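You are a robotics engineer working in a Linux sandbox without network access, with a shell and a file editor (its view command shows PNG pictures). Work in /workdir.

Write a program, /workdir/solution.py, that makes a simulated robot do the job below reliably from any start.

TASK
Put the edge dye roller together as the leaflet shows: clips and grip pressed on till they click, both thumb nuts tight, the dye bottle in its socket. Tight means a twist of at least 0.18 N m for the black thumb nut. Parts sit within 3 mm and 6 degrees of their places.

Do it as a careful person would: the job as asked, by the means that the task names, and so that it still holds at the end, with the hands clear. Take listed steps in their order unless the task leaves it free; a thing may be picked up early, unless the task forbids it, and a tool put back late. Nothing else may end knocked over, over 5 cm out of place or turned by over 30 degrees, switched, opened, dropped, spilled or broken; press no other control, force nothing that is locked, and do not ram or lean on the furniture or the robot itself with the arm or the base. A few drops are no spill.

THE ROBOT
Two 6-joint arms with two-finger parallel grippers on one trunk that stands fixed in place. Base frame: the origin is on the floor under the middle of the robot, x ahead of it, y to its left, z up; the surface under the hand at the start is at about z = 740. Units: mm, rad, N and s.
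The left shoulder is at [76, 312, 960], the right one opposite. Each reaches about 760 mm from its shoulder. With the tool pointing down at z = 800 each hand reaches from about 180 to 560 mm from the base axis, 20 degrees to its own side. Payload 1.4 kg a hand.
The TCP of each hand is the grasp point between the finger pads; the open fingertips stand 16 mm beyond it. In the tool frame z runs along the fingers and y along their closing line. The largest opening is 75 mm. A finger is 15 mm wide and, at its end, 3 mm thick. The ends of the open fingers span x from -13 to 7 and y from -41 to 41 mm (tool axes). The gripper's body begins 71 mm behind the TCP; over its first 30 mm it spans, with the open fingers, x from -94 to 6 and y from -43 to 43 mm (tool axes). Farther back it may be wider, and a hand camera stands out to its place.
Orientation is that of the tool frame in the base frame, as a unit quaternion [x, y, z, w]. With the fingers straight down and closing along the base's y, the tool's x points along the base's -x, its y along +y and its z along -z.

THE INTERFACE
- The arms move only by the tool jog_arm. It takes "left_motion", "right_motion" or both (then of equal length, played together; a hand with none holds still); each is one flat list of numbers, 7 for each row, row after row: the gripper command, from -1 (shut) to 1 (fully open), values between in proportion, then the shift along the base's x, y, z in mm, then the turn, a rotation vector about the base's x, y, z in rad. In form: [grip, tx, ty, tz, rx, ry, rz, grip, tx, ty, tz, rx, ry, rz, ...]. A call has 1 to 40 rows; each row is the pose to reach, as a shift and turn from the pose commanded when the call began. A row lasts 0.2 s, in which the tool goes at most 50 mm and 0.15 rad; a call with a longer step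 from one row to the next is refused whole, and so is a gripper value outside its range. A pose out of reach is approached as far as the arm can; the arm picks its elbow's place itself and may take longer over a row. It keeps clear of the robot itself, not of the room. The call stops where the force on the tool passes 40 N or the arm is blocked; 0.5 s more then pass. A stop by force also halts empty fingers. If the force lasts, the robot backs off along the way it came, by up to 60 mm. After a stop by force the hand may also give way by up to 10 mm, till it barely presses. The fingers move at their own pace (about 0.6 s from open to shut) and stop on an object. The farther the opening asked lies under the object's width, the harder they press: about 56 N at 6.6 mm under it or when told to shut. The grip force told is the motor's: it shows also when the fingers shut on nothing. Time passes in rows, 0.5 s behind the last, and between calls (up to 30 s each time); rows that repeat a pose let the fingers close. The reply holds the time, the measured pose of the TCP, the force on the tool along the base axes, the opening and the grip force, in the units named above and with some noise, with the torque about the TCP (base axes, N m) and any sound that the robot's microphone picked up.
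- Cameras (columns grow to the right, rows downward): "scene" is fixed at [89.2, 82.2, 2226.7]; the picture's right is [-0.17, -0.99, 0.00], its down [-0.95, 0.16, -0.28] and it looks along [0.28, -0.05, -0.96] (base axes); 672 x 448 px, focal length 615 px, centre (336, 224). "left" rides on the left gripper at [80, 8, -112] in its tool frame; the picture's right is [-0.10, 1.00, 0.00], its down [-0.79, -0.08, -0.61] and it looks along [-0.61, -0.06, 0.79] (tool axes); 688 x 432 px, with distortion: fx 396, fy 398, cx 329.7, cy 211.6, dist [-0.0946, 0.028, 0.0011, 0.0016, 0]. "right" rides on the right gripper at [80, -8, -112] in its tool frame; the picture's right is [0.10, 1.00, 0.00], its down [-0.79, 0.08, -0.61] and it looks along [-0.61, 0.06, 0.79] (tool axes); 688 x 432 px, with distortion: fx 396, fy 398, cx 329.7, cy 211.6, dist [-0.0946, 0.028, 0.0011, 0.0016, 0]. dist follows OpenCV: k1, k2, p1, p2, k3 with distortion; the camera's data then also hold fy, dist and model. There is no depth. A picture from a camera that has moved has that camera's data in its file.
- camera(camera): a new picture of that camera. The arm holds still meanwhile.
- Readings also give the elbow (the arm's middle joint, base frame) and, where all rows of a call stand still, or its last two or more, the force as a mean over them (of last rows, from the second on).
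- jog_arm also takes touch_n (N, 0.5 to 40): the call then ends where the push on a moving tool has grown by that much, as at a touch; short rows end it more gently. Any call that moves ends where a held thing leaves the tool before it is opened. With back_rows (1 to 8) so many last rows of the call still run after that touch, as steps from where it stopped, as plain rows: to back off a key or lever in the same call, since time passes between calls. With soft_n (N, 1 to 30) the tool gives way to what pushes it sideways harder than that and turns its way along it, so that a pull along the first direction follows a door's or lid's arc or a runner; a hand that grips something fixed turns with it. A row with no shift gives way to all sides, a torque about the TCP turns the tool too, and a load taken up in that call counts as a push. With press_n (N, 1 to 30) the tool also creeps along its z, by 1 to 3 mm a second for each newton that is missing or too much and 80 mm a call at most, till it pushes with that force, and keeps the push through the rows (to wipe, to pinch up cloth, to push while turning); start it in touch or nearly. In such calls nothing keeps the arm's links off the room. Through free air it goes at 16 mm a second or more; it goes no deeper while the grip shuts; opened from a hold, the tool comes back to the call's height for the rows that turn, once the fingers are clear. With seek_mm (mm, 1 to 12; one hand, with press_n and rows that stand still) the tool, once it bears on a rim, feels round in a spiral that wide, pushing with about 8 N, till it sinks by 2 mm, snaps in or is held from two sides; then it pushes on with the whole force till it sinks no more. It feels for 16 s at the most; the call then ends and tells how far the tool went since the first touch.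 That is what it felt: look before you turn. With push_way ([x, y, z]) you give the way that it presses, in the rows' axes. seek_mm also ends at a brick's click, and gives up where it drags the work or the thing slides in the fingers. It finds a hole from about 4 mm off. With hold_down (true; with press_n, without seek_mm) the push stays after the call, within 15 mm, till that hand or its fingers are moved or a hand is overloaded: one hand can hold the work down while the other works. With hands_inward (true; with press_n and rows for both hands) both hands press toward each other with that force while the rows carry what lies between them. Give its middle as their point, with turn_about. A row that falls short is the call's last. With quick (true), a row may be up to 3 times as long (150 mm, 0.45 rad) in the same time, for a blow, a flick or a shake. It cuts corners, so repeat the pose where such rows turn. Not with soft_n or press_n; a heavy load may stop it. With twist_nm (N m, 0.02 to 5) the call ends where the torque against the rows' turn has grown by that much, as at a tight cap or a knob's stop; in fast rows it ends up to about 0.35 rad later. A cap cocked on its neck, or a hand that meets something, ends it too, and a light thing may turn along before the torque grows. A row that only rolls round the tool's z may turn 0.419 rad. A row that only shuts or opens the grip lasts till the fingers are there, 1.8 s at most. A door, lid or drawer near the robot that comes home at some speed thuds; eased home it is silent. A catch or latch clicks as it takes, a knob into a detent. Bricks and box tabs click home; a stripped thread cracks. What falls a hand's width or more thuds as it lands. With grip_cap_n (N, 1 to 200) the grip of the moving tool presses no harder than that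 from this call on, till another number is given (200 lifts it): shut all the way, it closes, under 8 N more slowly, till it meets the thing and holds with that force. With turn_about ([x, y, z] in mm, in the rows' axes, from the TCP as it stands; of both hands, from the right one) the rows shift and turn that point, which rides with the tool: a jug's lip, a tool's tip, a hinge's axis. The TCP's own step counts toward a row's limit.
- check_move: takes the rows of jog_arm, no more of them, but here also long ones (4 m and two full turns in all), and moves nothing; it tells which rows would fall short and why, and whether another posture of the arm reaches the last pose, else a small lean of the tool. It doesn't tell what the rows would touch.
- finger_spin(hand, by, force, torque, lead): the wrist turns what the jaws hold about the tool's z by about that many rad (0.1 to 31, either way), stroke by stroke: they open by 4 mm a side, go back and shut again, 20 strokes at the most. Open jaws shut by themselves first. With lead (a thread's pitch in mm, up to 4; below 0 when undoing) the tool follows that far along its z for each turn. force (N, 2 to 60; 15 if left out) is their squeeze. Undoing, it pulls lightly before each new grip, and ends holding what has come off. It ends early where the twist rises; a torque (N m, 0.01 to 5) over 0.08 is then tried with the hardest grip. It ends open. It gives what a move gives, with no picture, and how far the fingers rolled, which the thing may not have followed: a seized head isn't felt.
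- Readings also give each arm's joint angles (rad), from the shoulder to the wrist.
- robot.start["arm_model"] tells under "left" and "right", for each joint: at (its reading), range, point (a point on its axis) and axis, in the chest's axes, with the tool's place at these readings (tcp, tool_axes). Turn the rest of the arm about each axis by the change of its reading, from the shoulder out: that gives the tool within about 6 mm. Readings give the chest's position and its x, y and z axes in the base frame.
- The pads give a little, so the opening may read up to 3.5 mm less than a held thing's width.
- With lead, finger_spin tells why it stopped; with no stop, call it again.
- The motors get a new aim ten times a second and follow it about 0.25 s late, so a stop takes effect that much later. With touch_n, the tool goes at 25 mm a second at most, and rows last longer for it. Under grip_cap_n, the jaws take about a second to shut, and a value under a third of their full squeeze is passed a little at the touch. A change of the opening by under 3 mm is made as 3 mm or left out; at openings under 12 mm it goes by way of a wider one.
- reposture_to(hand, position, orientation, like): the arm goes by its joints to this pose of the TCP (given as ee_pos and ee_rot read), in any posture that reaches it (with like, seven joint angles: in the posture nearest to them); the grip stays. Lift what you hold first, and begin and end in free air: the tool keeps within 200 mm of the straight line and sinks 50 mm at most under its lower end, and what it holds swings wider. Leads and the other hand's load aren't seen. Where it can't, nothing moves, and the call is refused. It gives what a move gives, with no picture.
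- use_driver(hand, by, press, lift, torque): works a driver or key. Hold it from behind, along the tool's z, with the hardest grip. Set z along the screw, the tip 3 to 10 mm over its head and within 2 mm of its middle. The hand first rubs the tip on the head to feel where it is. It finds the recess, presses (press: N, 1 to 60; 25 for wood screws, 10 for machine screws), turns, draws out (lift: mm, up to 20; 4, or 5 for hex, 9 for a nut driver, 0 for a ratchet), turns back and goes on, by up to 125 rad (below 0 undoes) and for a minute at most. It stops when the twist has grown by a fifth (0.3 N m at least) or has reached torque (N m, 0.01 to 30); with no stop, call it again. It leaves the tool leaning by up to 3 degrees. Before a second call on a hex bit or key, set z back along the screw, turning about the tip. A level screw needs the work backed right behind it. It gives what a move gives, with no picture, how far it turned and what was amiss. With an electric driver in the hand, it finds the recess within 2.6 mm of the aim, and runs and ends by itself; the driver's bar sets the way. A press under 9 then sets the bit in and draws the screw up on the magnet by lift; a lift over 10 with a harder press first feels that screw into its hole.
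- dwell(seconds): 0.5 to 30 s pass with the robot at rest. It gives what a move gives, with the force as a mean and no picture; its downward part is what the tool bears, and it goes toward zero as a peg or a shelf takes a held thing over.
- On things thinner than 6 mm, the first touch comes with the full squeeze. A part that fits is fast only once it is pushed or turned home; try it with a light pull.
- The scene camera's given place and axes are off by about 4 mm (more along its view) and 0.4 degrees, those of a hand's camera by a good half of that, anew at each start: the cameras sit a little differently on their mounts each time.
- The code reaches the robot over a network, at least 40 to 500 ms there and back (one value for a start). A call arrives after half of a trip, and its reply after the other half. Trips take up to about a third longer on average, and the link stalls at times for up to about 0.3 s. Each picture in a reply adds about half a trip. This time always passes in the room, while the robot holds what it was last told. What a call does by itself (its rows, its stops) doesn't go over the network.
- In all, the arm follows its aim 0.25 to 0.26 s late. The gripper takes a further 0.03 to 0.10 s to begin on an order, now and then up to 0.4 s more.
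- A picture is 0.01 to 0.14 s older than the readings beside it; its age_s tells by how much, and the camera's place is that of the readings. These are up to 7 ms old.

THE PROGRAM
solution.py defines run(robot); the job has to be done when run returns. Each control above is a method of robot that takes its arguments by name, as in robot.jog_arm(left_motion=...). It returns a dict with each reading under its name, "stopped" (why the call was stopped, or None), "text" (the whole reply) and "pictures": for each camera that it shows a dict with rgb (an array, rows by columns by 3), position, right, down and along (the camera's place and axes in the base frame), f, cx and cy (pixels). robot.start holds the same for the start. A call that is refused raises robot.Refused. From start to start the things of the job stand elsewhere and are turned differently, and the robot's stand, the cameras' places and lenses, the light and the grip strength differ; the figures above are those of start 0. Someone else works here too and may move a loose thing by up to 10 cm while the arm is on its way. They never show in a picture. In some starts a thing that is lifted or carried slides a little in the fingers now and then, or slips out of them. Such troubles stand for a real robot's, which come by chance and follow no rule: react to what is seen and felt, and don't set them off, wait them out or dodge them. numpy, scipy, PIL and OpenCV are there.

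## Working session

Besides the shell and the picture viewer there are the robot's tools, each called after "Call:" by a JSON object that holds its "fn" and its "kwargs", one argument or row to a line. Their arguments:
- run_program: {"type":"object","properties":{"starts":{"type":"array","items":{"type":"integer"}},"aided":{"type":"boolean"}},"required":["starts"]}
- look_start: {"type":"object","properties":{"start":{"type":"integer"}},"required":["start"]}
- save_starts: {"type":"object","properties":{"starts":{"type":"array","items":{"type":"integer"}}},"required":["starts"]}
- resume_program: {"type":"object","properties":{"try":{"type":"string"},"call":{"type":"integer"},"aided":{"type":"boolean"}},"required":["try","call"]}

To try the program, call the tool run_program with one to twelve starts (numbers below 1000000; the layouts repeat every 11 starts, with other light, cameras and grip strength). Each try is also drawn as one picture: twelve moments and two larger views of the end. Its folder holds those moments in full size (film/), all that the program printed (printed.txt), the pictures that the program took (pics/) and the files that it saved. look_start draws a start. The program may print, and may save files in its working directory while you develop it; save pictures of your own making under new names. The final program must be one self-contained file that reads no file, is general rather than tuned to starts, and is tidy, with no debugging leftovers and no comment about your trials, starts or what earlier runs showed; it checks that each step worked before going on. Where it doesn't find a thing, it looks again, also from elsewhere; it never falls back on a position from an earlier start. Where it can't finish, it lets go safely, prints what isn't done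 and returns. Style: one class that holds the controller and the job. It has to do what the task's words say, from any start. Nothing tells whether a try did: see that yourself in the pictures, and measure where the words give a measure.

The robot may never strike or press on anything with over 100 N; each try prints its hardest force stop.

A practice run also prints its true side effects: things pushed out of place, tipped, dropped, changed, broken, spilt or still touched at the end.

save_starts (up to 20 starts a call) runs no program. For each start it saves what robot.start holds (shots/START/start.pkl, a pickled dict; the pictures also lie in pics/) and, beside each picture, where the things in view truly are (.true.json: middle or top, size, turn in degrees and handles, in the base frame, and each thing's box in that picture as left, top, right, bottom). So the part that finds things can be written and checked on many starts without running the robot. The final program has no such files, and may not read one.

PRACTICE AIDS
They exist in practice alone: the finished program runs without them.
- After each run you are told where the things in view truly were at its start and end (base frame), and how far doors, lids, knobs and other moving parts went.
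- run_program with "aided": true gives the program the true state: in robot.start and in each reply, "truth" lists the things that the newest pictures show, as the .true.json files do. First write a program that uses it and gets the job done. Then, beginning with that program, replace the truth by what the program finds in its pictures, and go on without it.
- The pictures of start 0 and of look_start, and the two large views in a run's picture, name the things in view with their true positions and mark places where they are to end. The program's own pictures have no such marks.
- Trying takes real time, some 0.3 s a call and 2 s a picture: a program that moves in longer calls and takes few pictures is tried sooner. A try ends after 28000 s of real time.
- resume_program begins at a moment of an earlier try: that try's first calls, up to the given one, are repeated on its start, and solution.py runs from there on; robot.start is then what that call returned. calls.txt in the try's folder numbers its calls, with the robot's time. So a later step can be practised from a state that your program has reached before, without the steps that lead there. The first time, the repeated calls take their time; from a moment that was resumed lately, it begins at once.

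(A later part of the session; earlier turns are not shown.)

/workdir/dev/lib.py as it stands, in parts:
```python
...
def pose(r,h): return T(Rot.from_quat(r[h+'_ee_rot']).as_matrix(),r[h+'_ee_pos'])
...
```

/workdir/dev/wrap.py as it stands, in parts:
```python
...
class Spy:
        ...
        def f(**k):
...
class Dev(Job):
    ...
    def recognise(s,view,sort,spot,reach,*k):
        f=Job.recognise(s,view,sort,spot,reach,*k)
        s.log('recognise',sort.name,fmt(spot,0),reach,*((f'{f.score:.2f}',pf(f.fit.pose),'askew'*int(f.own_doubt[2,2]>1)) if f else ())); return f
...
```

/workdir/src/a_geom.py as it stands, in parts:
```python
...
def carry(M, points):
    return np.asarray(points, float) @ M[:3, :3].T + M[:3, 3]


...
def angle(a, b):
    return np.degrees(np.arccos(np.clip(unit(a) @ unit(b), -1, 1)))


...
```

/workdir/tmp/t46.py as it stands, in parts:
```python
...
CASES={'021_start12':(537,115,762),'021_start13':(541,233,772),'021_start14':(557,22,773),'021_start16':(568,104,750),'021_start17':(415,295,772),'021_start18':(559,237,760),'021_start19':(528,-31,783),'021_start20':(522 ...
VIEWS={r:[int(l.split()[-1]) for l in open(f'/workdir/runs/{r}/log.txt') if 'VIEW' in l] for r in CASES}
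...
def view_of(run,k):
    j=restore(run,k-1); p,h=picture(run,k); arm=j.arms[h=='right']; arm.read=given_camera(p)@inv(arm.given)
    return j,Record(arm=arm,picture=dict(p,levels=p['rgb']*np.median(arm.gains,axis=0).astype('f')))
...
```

View /workdir/tmp/a.png

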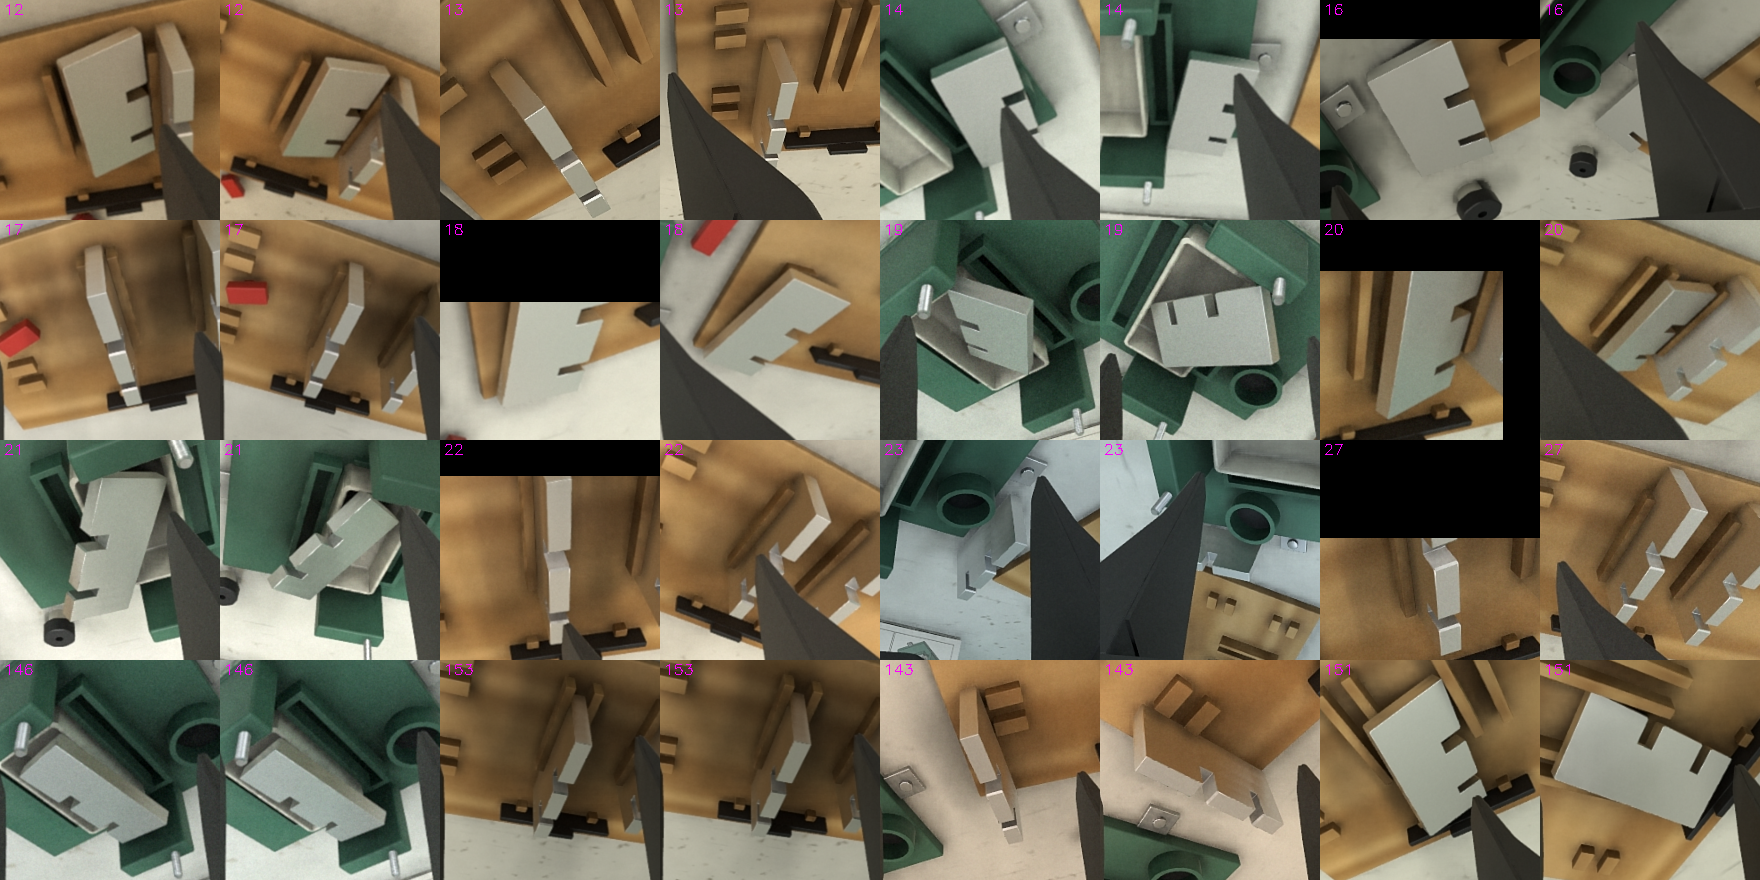

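```bash
cd /workdir; cat > tmp/t47.py <<'E'
exec(open('/workdir/tmp/t46.py').read().split("if __name__")[0])
if len(sys.argv)>2: exec(open(sys.argv[2]).read())
half=int(sys.argv[1]); good=tot=0; t00=time.time()
for run,c in list(CASES.items())[half::2]:
    out=[]
    for i,k in enumerate(VIEWS[run]):
        j,v=view_of(run,k); j.things=[t for t in j.things if not (t.sort is CHEEK and norm(carry(t.pose,CHEEK.middle)-c)<12)]
        hints=j.hints['cheek']; spot=carry(hints[-1],CHEEK.middle); f=j.recognise(v,CHEEK,spot,globals().get('REACH',50),hints)
        d=norm(carry(f.fit.pose,CHEEK.middle)-c) if f else 999; tot+=1; good+=d<7
        out.append(f'{f.score:.2f} d{d:3.0f} t{angle(f.fit.pose[:3,2],Z):3.0f}'+' *'[int(d<7)] if f else 'none')
    print(run[9:].ljust(4),f'moved {norm((spot-c)[:2]):3.0f} |',' | '.join(out),flush=True)
print(good,tot,round(time.time()-t00),'s')
E
cat > tmp/p2.sh <<'E'
(timeout 500 python3 $1 0 $2 > tmp/o1.txt 2>&1 & timeout 500 python3 $1 1 $2 > tmp/o2.txt 2>&1; wait); cat tmp/o1.txt tmp/o2.txt | cut -c1-170 | tail -40
E
bash tmp/p2.sh tmp/t47.py
```

```text
12   moved  26 | 0.76 d  1 t109* | 0.48 d 93 t 81  | 0.31 d 61 t 90 
14   moved  43 | 0.29 d 62 t 90  | 0.38 d 64 t 87  | 0.35 d 61 t 90 
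17   moved   8 | 0.70 d  3 t  0* | 0.70 d  3 t  1* | 0.70 d  3 t  1*
19   moved  21 | 0.34 d 74 t 90  | 0.54 d 42 t 90  | 0.51 d 75 t 90 
21   moved  18 | 0.40 d 73 t 90  | 0.46 d 76 t 88  | 0.34 d 66 t 90 
23   moved 108 | 0.38 d121 t 90  | 0.36 d159 t 90  | 0.44 d150 t 90 
146  moved   8 | 0.32 d 13 t  4  | 0.39 d 67 t 91  | 0.45 d 66 t 90 
143  moved   2 | 0.76 d  2 t  0* | 0.69 d  1 t  0*
6 23 32 s
13   moved 128 | 0.48 d159 t 87  | 0.41 d127 t 92  | 0.45 d154 t 89 
16   moved 124 | 0.40 d106 t 83  | 0.41 d212 t 77  | 0.43 d 99 t 90 
18   moved 144 | 0.43 d 87 t 90  | 0.56 d160 t 90  | 0.43 d106 t 90 
20   moved 157 | 0.50 d142 t 83  | 0.37 d192 t 90  | 0.41 d207 t 90 
22   moved  67 | 0.59 d  2 t  0* | 0.45 d108 t 90  | 0.72 d  3 t  0*
27   moved 117 | 0.40 d 99 t 90  | 0.40 d114 t 90  | 0.40 d 84 t 90 
153  moved  22 | 0.37 d 62 t 90  | 0.37 d 63 t 90  | 0.36 d 22 t 90 
151  moved  32 | 0.82 d  5 t113* | 0.42 d 53 t 91 
3 23 31 s
```

```bash
cd /workdir; wc -l src/*.py; cat src/b_parts.py
```

```text
   357 src/a_geom.py
   175 src/b_parts.py
   236 src/c_arm.py
   209 src/d_see.py
  1173 src/e_job.py
  2150 total


# ---------------------------------------------------------------- the kit
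# Each part is described as it sits in the finished roller, in the base's axes.

TABLE = 740.0
ORIGIN = np.zeros(3)
SIDES = (-1, 1)
LEVEL = np.eye(3)


def pinch(point, axis, width, face, cost=0.0):
    """Two opposite faces for the pads: where to aim, the closing line, and the faces' extent (low, high)."""
    return Record(point=np.array(point, float), axis=axis, width=width, face=np.array(face, float), cost=cost)


def kind(name, parts, seats=(), pinches=(), rests=(LEVEL,), falls=(), fold=1, axis=Z, weight=0.0, way=-Z, entry=0.0,
         stop=0.0, drop=0.0, slack=(1.2, 1.2), play=(0.7, 0.7, 0.3, 0.4, 0.4, 0.6), press=(), host=None):
    """A sort of thing.

    rests: ways to set it down; falls: other ways it may lie; fold: the order of its symmetry about axis.
    It goes in along way. It meets a rim at entry before its seat, unless it is within slack (along x, and across), and
    slides in till stop before it, the last drop of that by itself. play: how loosely it sits, in mm and degrees;
    press: the forces to try till it snaps; host: the sort that takes it."""
    form = shape(*parts)
    return Record(name=name, form=form, laden=form, middle=form.middle, radius=form.radius, weight=weight,
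                  seats=[frame(p) for p in seats], pinches=pinches, rests=rests, falls=falls, axis=axis, round=fold > 2,
                  spins=np.array([frame(R=turn(axis, 360 * k / fold)) for k in range(fold)]),
                  way=way, entry=entry, stop=stop, drop=drop, slack=np.array(slack), press=press, host=host,
                  play=np.diag(np.r_[play[:3], rad(play[3:])] ** 2), riders=(), grasps=None)


def base_solids():
    solids = [box((-79.6, 79.6), (-99.8, 99.8), (0, 11.3), 'green', 4),
              rod((30.2, 78.2, 0), Z, (11.3, 27.6), 20.4, 'green'),
              rod((30.2, 78.2, 0), Z, (11.3, 27.6), 16.5, 'green', hole=True)]
    for s in SIDES:
        y, wall = 36.5 * s, (11.3, 25.3)
        solids += [box((62.7 * s, 77.7 * s), (-13.6, 39.7), (11.3, 67.4), 'green'),
                   rod((70 * s, 28, 0), Z, (67.4, 87.1), 2.6, 'steel', 2),
                   box((49.2 * s, 52.9 * s), (-19.7, 19.7), (11.3, 16.8), 'green'),
                   box((-12, 12), (99.8 * s, 122.2 * s), (0, 2.9), 'steel')]
        for t in SIDES:
            solids += [box((-49.7, 49.7), (y + 5.5 * t, y + 9.4 * t), wall, 'green'),
                       box((45.7 * t, 49.7 * t), (y - 5.5, y + 5.5), wall, 'green')]
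    return solids


BASE = kind('base', base_solids())
PARTS_BOARD = kind('parts board', [
    box((-85, 85), (-145, 145), (0, 8.3), 'wood', 5),
    *[box((-65, 5), (y + 5.5 * s, y + 11.3 * s), (8.3, 20), 'wood', 5) for y in (25, -35) for s in SIDES],
    *[box((60 + 3 * s, 60 + 9 * s), (y - 4, y + 4), (8.3, 19), 'wood', 5) for y in (15, -45) for s in SIDES],
    *[box((x, x + 10), (-120, -100), (8.3, 17), 'wood', 5) for x in (-70, -50, 0, 20)]])
ROLLER_REST = kind('roller rest', [
    box((-90, 90), (-150, 150), (0, 8.3), 'wood', 5),
    *[box((40.4 * s, 50 * s), (-145, -20.4), (8.3, 20.2), 'wood', 5) for s in SIDES],
    *[box((-50 + 5 * s, -50 + 18 * s), (y - 4, y + 4), (8.3, 44), 'wood', 5) for y in (55, 135) for s in SIDES],
    *[box((40 + 13 * s, 40 + 17 * s), (117, 146), (8.3, 14), 'wood', 5) for s in SIDES]])
TROUGH = kind('trough', [
    rounded_rim(47.8, 25.8, 27.6, 4.3, 'cream'), box((-46, 46), (-24, 24), (0, 2), 'cream', edges=False),
    *[box((-44, 44), (24 * s, 25.8 * s), (0, 27.6), 'cream', edges=False) for s in SIDES],
    *[box((46 * s, 47.8 * s), (-22, 22), (0, 27.6), 'cream', edges=False) for s in SIDES]],
    seats=[(0, 0, 12)], fold=2, weight=0.4, entry=14, slack=(1.3, 1.3), play=(0.8, 0.8, 0.3, 0.4, 0.4, 0.9),
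    pinches=[pinch((0, 0, 23), Y, 52, ((-48, 0, 0), (48, 0, 28))),
             *[pinch((47 * s, 0, 21), X, 2, ((47 * s, -24, 2), (47 * s, 24, 28)), 3) for s in SIDES],
             pinch((0, 25, 21), Y, 2, ((-46, 25, 2), (46, 25, 28)), 3)])
CHEEK = kind('cheek', [
    box(xs, (-5, 5), (0, top), 'steel', 2) for xs, top in
    (((-45, -12.9), 46), ((-12.9, -3.3), 32), ((-3.3, 22.7), 46), ((22.7, 29), 30), ((29, 45), 46))],
    seats=[(0, -36.5, 12), (0, 36.5, 12)], weight=1.1, entry=14, slack=(0.9, 0.8), play=(0.5, 0.4, 0.3, 2, 0.4, 0.4),
    rests=(LEVEL, *[turn(axis, 90 * s) for axis in (X, Y) for s in SIDES]),
    pinches=[pinch((4, 0, 39), Y, 10, ((-3, 0, 0), (22, 0, 46))),
             *[pinch((9, 3 * s, 23), Z, 46, ((-3, -5, 23), (22, 5, 23)), 1) for s in SIDES]])
ROLLER = kind('roller', [
    rod(ORIGIN, Y, (-9.8, 9.8), 27.9, 'brass'), rod(ORIGIN, Y, (-63.4, 46.2), 4, 'steel', 2),
    *[rod((0, 28 * s, 0), Y, (-2.3, 2.3), 6.4, 'steel', 2) for s in SIDES]],
    seats=[(-8, 0, 48)], fold=24, axis=Y, weight=4.0, entry=16.5, slack=(1.0, 1.3), play=(0.7, 1.2, 0.3, 0.4, 0.4, 0.7),
    host=CHEEK, falls=(turn(X, 24), turn(X, -33)), pinches=[pinch((0, 0, 16), Y, 20, ((-14, 0, 5), (14, 0, 26)))])
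WIPER = kind('wiper', [box((-2.3, 2.3), (-45.8, 45.8), (0.5, 15.2), 'black', 2),
                       box((-1.4, 1.4), (-13.7, 13.7), (15.2, 23.7), 'black', 2)],
             seats=[(25.9, 0, 42)], fold=2, weight=0.1, entry=16, slack=(0.8, 9), play=(0.6, 1.8, 0.3, 0.4, 2, 0.6),
             host=CHEEK,
             pinches=[pinch((0, 0, 19), X, 5, ((0, -13, 0), (0, 13, 24))),
                      pinch((0, 0, 20), Y, 27, ((-2.5, 0, 15), (2.5, 0, 24)), 0.5)])
CLIP = kind('clip', [box((-13.8, 13.8), (-6.8, 6.8), (6, 14), 'red', 1.5),
                     box((-3.7, 3.7), (-3.9, 3.9), (0, 6), 'red', 1.5)],
            seats=[(-8, -36.5, 53), (-8, 36.5, 53)], fold=2, weight=0.05, entry=5, stop=1.2, slack=(1.1, 9),
            play=(0.8, 1.5, 0.6, 2, 1, 2), press=(22, 26, 30, 34), host=CHEEK,
            rests=(LEVEL, turn(X, 180), turn(X, 90)), falls=(turn(Y, 90), turn(Y, 28)),
            pinches=[*[pinch((x, 0, 10 + x / 5), Y, 14, ((-14, 0, 6), (14, 0, 14)), x / 8) for x in (0, 7)],
                     *[pinch((0, 0, z), X, 28, ((0, -7, 6), (0, 7, 14)), cost) for z, cost in ((10, 0.3), (7, 0.9))]])
GRIP = kind('grip', [rod(ORIGIN, Y, (-9.6, 9.6), 15.7, 'black', 2),
                     rod(ORIGIN, Y, (-4, 9.6), 4.2, 'black', 1.5, hole=True)],
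            seats=[(-8, -60, 48)], fold=24, axis=Y, weight=0.2, way=Y, entry=14, play=(1, 2.5, 0.6, 0.8, 0.4, 0.8),
            press=(16, 20, 24, 28), host=ROLLER,
            rests=(LEVEL, turn(X, 90), turn(X, -90)),
            pinches=[pinch(ORIGIN, X, 32, ((0, -10, -2), (0, 10, 2)))])
PLATE = kind('plate', [
    *[box(xs, ys, (0, 4.8), 'steel') for xs, ys in (((-80, 80), (-29, -23.6)), ((-80, 80), (1.5, 29)),
                                                    ((-80, -31.4), (-23.6, 1.5)), ((15, 80), (-23.6, 1.5)))],
    *[rod((70 * s, 17, 0), Z, (0, 4.8), 3.8, 'steel', 1.5, hole=True) for s in SIDES]],
    seats=[(0, 11, 68.2)], weight=3.0, entry=19, drop=4,
    pinches=[pinch((x, 0, z), Y, 58, ((-80, 0, 0), (80, 0, 5)), cost)
             for x, z, cost in ((0, 1, 0), (12, 1, 0), (6, 2.5, 3), (6, 4, 4), (6, 5.5, 5))])
FENCE = kind('fence', [
    box((-80, 80), (-13.5, 13.5), (0, 3.8), 'blue'), box((-35.6, 35.6), (-13.5, -8.6), (3.8, 20), 'blue'),
    *[rod((70 * s, 1.5, 0), Z, (0, 3.8), 3.8, 'blue', 1.5, hole=True) for s in SIDES]],
    seats=[(0, 26.5, 73)], weight=0.4, entry=14.5, pinches=[pinch((0, -11, 13), Y, 5, ((-35, -11, 4), (35, -11, 20)))])
NUT = kind('nut', [rod(ORIGIN, Z, (12.6, 24.6), 13.7, 'black', 2), rod(ORIGIN, Z, (0, 12.6), 9.15, 'steel', 2),
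                   rod(ORIGIN, Z, (0, 24.6), 3.1, 'black', 1.5, hole=True)],
           seats=[(-70, 28, 77.5), (70, 28, 77.5)], fold=24, weight=0.3, entry=10, stop=6, slack=(1.4, 1.4),
           play=(0.4, 0.4, 2.5, 1, 1, 1),
           rests=(LEVEL, turn(X, 180), turn(X, 90)), falls=(turn(X, 70),),
           pinches=[pinch((0, 0, 19), Y, 27, ((-3, 0, 12.6), (3, 0, 25))),
                    pinch((0, 0, 6), Y, 18, ((-2, 0, 0), (2, 0, 12.6)), 1)])
BOTTLE = kind('bottle', [
    rod(ORIGIN, Z, span, radius, tone) for span, radius, tone in
    (((0, 19.8), 16, 'brown'), ((19.8, 54.5), 16, 'white'), ((54.5, 59), 16, 'brown'), ((59, 69.2), (16, 8.8), 'brown'),
     ((69.2, 80.6), 8.8, 'white'), ((80.6, 97), (4.1, 1.8), 'white'))],
    seats=[(30.2, 78.2, 12)], fold=24, weight=0.6, entry=15.6, slack=(0.9, 0.9), play=(0.4, 0.4, 0.3, 0.8, 0.8, 1),
    rests=(LEVEL, turn(X, 90)),
    pinches=[pinch((0, 0, z), Y, 32, ((-2, 0, 2), (2, 0, 59))) for z in (50, 36)])

STEPS = (TROUGH, CHEEK, ROLLER, WIPER, CLIP, GRIP, PLATE, FENCE, NUT, BOTTLE)
FIXTURES = (BASE, PARTS_BOARD, ROLLER_REST)
LOOSE = (BOTTLE, TROUGH, NUT, CLIP)


def stow(board, *riders):
    """Tells which parts lie ready on a board, and where."""
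    forms = [(board.form, ORIGIN)] + [(sort.form, np.array(place, float)) for sort, place in riders]
    board.riders = riders
    board.laden = Record(solids=[set_off(solid, place) for form, place in forms for solid in form.solids],
                         rows=np.concatenate([form.rows + np.outer((1, 0, 0, 0), place) for form, place in forms]),
                         tones=np.concatenate([form.tones for form, _ in forms]),
                         middle=board.middle, radius=board.radius)


stow(PARTS_BOARD, (CHEEK, (-30, 25, 9)), (CHEEK, (-30, -35, 9)), (WIPER, (60, -15, 9)))
stow(ROLLER_REST, (ROLLER, (-50, 95, 41)), (GRIP, (40, 131, 25)), (PLATE, (0, -51, 21)), (FENCE, (0, -125, 21)))


def lowest(form, pose):
    return carry(pose, form.corners)[:, 2].min()


def resting(sort, R, place):
    """The pose of a part turned by R, with its middle over place and its lowest point at place's height."""
    pose = frame(place - R @ sort.middle, R)
    return shifted(pose, Z * (place[2] - lowest(sort.form, pose)))


def nearest_spin(sort, pose, other):
    """Of the poses that look the same as this one, the one that is turned most like the other."""
    same = pose @ sort.spins
    return same[np.argmax((same[:, :3, :3] * other[:3, :3]).sum(axis=(1, 2)))]


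def misplacement(sort, pose, due):
    """The twist from where a part should be to where it is, leaving out turns that don't show."""
    if sort.round:
        pose = frame(pose[:3, 3], swing(due[:3, :3] @ sort.axis, pose[:3, :3] @ sort.axis) @ due[:3, :3])
    return gap(nearest_spin(sort, pose, due), due)


def stances(sort, step, fallen=True):
    """The distinct orientations in which a part can lie on a level surface, step degrees apart."""
    if not sort.seats:
        return [turn(Z, yaw) for yaw in np.arange(-48, 49, step)]
    found = []
    for R in sort.rests + sort.falls * fallen:
        period = 360 / len(sort.spins) if abs((R @ sort.axis)[2]) > 0.99 else 360
        found += [turn(Z, yaw) @ R for yaw in np.arange(0, period - 1e-6, step)]
    return found
```

```bash
cd /workdir; cat src/d_see.py
```

```text
# ---------------------------------------------------------------- finding and measuring shapes

WORK_AREA = np.array([(220.0, -700.0), (800.0, 700.0)])


def on_level(picture, camera, pixels, height):
    rays = sight(picture, camera, pixels)
    return camera[:3, 3] + rays * ((height - camera[2, 3]) / np.minimum(rays[:, 2], -0.02))[:, None]


def white_balance(picture, camera):
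    """Gains that give the table top its usual colour."""
    spots = lattice((*WORK_AREA[0], TABLE), (*WORK_AREA[1], TABLE), 8)
    pixels, depth = project(picture, camera, spots)
    u, v = pixels[in_frame(picture, pixels, depth)].astype(int).T
    colours = picture['rgb'][v, u].astype(float)
    low, high = np.percentile(colours.min(axis=1), (72, 92))
    table = colours[(colours.min(axis=1) >= low) & (colours.min(axis=1) <= high)]
    return (TONES['table'] / table.mean(axis=0)).astype(np.float32)


def likeness(colours, tones):
    """How well colours pass for tones in some light, shade or gloss, from 0 to 1."""
    tones = np.asarray(tones, np.float32)
    size, pallor = norm(tones, axis=-1), tones.min(axis=-1) / tones.max(axis=-1)
    gloss = colours.min(axis=-1) - pallor * colours.max(axis=-1)
    colours = colours - np.clip(gloss, 0, 30)[..., None]
    along = (colours * tones).sum(-1) / size
    near = np.clip(along, np.minimum(0.25 + 0.25 * pallor, 0.45) * size, 1.25 * size + 45)
    off = (colours * colours).sum(-1) - 2 * near * along + near * near
    return np.exp(-0.5 * off / (9 + 0.09 * near) ** 2)


def agreement(picture, line, where, strength, moved):
    """How well a picture bears out an outline, in edges and in colour, from 0 to 1."""
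    fit = support(where, strength, moved, 1.0)[0]
    known = np.nan_to_num(norm(line.due, axis=1)) > 45
    inner = line.pixels + (moved[:, None] - 2.2) * line.normal
    colours = cv2.remap(picture['levels'], inner[None].astype(np.float32), None, cv2.INTER_LINEAR)[0]
    fit[known] *= 0.3 + 0.7 * likeness(colours[known], line.tones[known])
    weight = np.where(line.rim, 1.0, 0.35)
    return fit @ weight / (weight.sum() + 5)


def align(picture, camera, form, expected, spread, others, rng, seed=None):
    """Lays a shape on its edges, coarse to fine, given its expected pose and that pose's covariance.

    seed: a pose that is about right in the picture. Gives the pose, the information gained and the agreement;
    None if the shape is out of sight."""
    root = np.linalg.cholesky(spread)
    pose, left_open = expected, spread
    if seed is not None:
        sight_line = carry(seed, form.middle) - camera[:3, 3]
        sideways = np.cross(np.eye(3), unit(sight_line)) @ lever(seed[:3, :3] @ form.middle)[:3]
        pose, left_open = seed, inv(inv(spread) + sideways.T @ sideways / (1 + form.radius / 40) ** 2)
    line = outline(picture, camera, form, pose, others + [(form, pose)])
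    if len(line.points) < 12:
        return None
    J = np.c_[line.gain, np.cross(line.points - pose[:3, 3], line.gain)]
    span = np.clip(3 * np.percentile(np.sqrt((J @ left_open * J).sum(1)), 75), 4, 60)
    for _ in range(7):
        scale = min(1.0, 16 / span)
        shown = rescaled(picture, scale) if scale < 1 else picture
        line = outline(shown, camera, form, pose, others + [(form, pose)])
        if len(line.points) < 12:
            return None
        J = np.c_[line.gain, np.cross(line.points - pose[:3, 3], line.gain)]
        where, strength = edge_marks(shown, line, round(span * scale))
        change, information = best_shift(J, where, strength, root, gap(expected, pose), span * scale, rng)
        pose, moved = nudged(pose, change), J @ change
        if span <= 5 and np.percentile(np.abs(moved), 90) < 1.2:
            break
        span = max(4, span / 3, min(span / 1.5, np.percentile(np.abs(moved), 90) / scale))
    return Record(pose=pose, information=information, agreement=agreement(shown, line, where, strength, moved))


def rescaled(picture, scale):
    levels = cv2.resize(picture['levels'], None, fx=scale, fy=scale,
                        interpolation=cv2.INTER_AREA if scale < 1 else cv2.INTER_CUBIC)
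    return dict(picture, rgb=levels, levels=levels, f=picture['f'] * scale, fy=picture.get('fy', picture['f']) * scale,
                cx=(picture['cx'] + 0.5) * scale - 0.5, cy=(picture['cy'] + 0.5) * scale - 0.5)


def covered(picture, camera, items, grow):
    """A mask of the pixels that placed shapes cover."""
    mask = np.zeros(picture['rgb'].shape[:2], np.uint8)
    for form, pose in items:
        for solid in form.solids:
            pixels, depth = project(picture, camera, carry(pose, solid.corners))
            if (depth > 5).sum() >= 3:
                cv2.fillConvexPoly(mask, cv2.convexHull(pixels[depth > 5].round().astype(np.int32)), 1)
    return cv2.dilate(mask, np.ones((2 * grow + 1,) * 2, np.uint8)) > 0


def traced(picture, camera, items, grow):
    """A mask of the pixels on the edges of placed shapes."""
    mask = np.zeros(picture['rgb'].shape[:2], np.uint8)
    for item in items:
        for pixel in outline(picture, camera, *item, items).pixels.round().astype(int).tolist():
            cv2.circle(mask, pixel, grow, 1, -1)
    return mask > 0


def overlap(form, pose, items):
    """The share of a placed shape's edges that would lie deep inside other ones."""
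    inside = np.zeros(len(form.rows), bool)
    for other, place in items:
        points = carry(inv(place) @ pose, form.rows[:, 0])
        if (norm(points - other.middle, axis=1) < other.radius).any():
            inside |= np.any([depth_in(solid, points) > 2 for solid in other.solids], axis=0)
    return inside.mean()


def edge_responses(picture, hidden, pad):
    """A function that gives, for a direction (0 to 11) and the tone on the inner side, where edges of that sort lie."""
    levels = cv2.GaussianBlur(picture['levels'], (0, 0), 0.7)
    gx, gy = (cv2.Sobel(levels, cv2.CV_32F, *order) / 8 for order in ((1, 0), (0, 1)))
    xx, xy, yy = (gx * gx).sum(2), (gx * gy).sum(2), (gy * gy).sum(2)
    floor = (1.5 + 0.02 * levels.mean(axis=2)) ** 2

    @cache
    def alike(tone):
        return likeness(levels, tone)

    def widened(edge):
        return cv2.GaussianBlur(cv2.dilate(edge, np.ones((3, 3), np.uint8)), (0, 0), 0.8)

    @cache
    def response(direction, tone, stands_out):
        c, s = np.cos(direction * np.pi / 6), np.sin(direction * np.pi / 6)
        edge = (np.float32(c * c - s * s) * (xx - yy) + np.float32(4 * c * s) * xy) / (xx + yy + floor)
        inner, outer = (np.roll(alike(tone), (round(k * s), round(k * c)), (0, 1)) if tone else 1 for k in (2, -2))
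        if stands_out:
            edge = widened((0.25 + 0.75 * np.maximum(edge, 0)) * (0.05 + 0.95 * inner) * (1 - 0.85 * outer))
        else:
            edge = widened(np.maximum(edge, 0) * (0.05 + 0.95 * inner)) * (1 - widened(np.maximum(-edge, 0)))
        return np.pad(np.where(hidden, np.float32(0.12), edge), pad, constant_values=0.12)

    return response


def scan(picture, camera, sort, turns, low, high, hiding, ground):
    """Slides a part's outlines over the stretch of table from low to high; gives (score, pose), best first.

    turns: the orientations to try; hiding, ground: placed shapes that are not the part, or that it may lie on."""
    centre = np.r_[(low + high) / 2, TABLE]
    away = norm(centre - camera[:3, 3])
    scale = float(np.clip((14 + sort.radius / 5) * away / (sort.radius * picture['f']), 0.15, 2.2))
    small, pad = rescaled(picture, scale), 200
    response = edge_responses(small, covered(small, camera, hiding, 2) | traced(small, camera, ground, 1), pad)
    size = np.array(small['rgb'].shape[1::-1])
    tiles = np.ceil((high - low) / (0.3 * away)).astype(int)
    half = np.r_[(high - low) / tiles / 2, 0]
    found = []
    for index in np.ndindex(*tiles):
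        place = np.r_[low, TABLE] + half * (2 * np.r_[index, 0] + 1)
        aloft = place + Z * sort.middle[2]
        window, depth = project(small, camera, aloft + half * [(a, b, 0) for a in SIDES for b in SIDES])
        (u0, v0), (u1, v1) = (np.clip(w, 0, size).astype(int) for w in (window.min(axis=0), window.max(axis=0) + 1))
        if depth.min() < 60 or u1 - u0 < 3 or v1 - v0 < 3:
            continue
        for R in turns:
            pose = resting(sort, R, place)
            middle = carry(pose, sort.middle)
            line = outline(small, camera, sort.laden, pose, [(sort.laden, pose)], border=-pad)
            offsets = np.clip(np.round(line.pixels - project(small, camera, middle)[0]), -pad, pad).astype(int) + pad
            directions = np.round(np.arctan2(*line.normal.T[::-1]) * 6 / np.pi).astype(int) % 12
            known = np.nan_to_num(norm(line.due, axis=1)) > 45
            total, weights = np.zeros((v1 - v0, u1 - u0), np.float32), 1e-6
            for k in np.linspace(0, len(offsets) - 1, min(len(offsets), 40 + int(sort.radius / 2))).astype(int):
                tone = () if np.isnan(line.tones[k, 0]) else tuple(line.tones[k])
                edges = response(directions[k] % (12 if tone else 6), tone, known[k])
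                weight = 1.0 if line.rim[k] else 0.4
                total += np.float32(weight) * edges[v0 + offsets[k, 1]:, u0 + offsets[k, 0]:][:v1 - v0, :u1 - u0]
                weights += weight
            for _ in range(2):
                v, u = np.unravel_index(total.argmax(), total.shape)
                spot = on_level(small, camera, (u0 + u, v0 + v), middle[2])[0]
                found.append((total[v, u] / weights, shifted(pose, spot - middle)))
                cv2.circle(total, (int(u), int(v)), 10, 0, -1)
    return sorted(found, key=lambda f: -f[0])


def distinct(found, sort, count, apart, turned=np.inf):
    """The first few of scored poses that differ in place, or in the way their axes lie, from those before."""
    kept = []
    for score, pose in found:
        if len(kept) < count and all(
                norm(carry(pose, sort.middle) - carry(other, sort.middle)) > apart
                or norm(rotvec(nearest_spin(sort, pose, other)[:3, :3] @ other[:3, :3].T)) > rad(turned)
                for _, other in kept):
            kept.append((score, pose))
    return kept


def fitted_mount(picture, mount, opening, rng):
    """A hand camera's true pose on its tool, from where the open fingers show."""
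    items = [(FINGERS[side], frame((0, side * opening / 2, 0))) for side in SIDES]
    fitted = mount
    for span in (24, 8, 5):
        lines = [outline(picture, fitted, *item, items) for item in items]
        J = np.concatenate([-np.c_[e.gain, np.cross(e.points - fitted[:3, 3], e.gain)][e.rim] for e in lines])
        where, strength = (np.concatenate([marks[e.rim] for marks, e in zip(both, lines)])
                           for both in zip(*[edge_marks(picture, e, span) for e in lines]))
        root = np.sqrt(doubt(3, 3, 0.3, 0.3))
        fitted = nudged(fitted, best_shift(J, where, strength, root, gap(mount, fitted), span, rng)[0])
    return fitted
```

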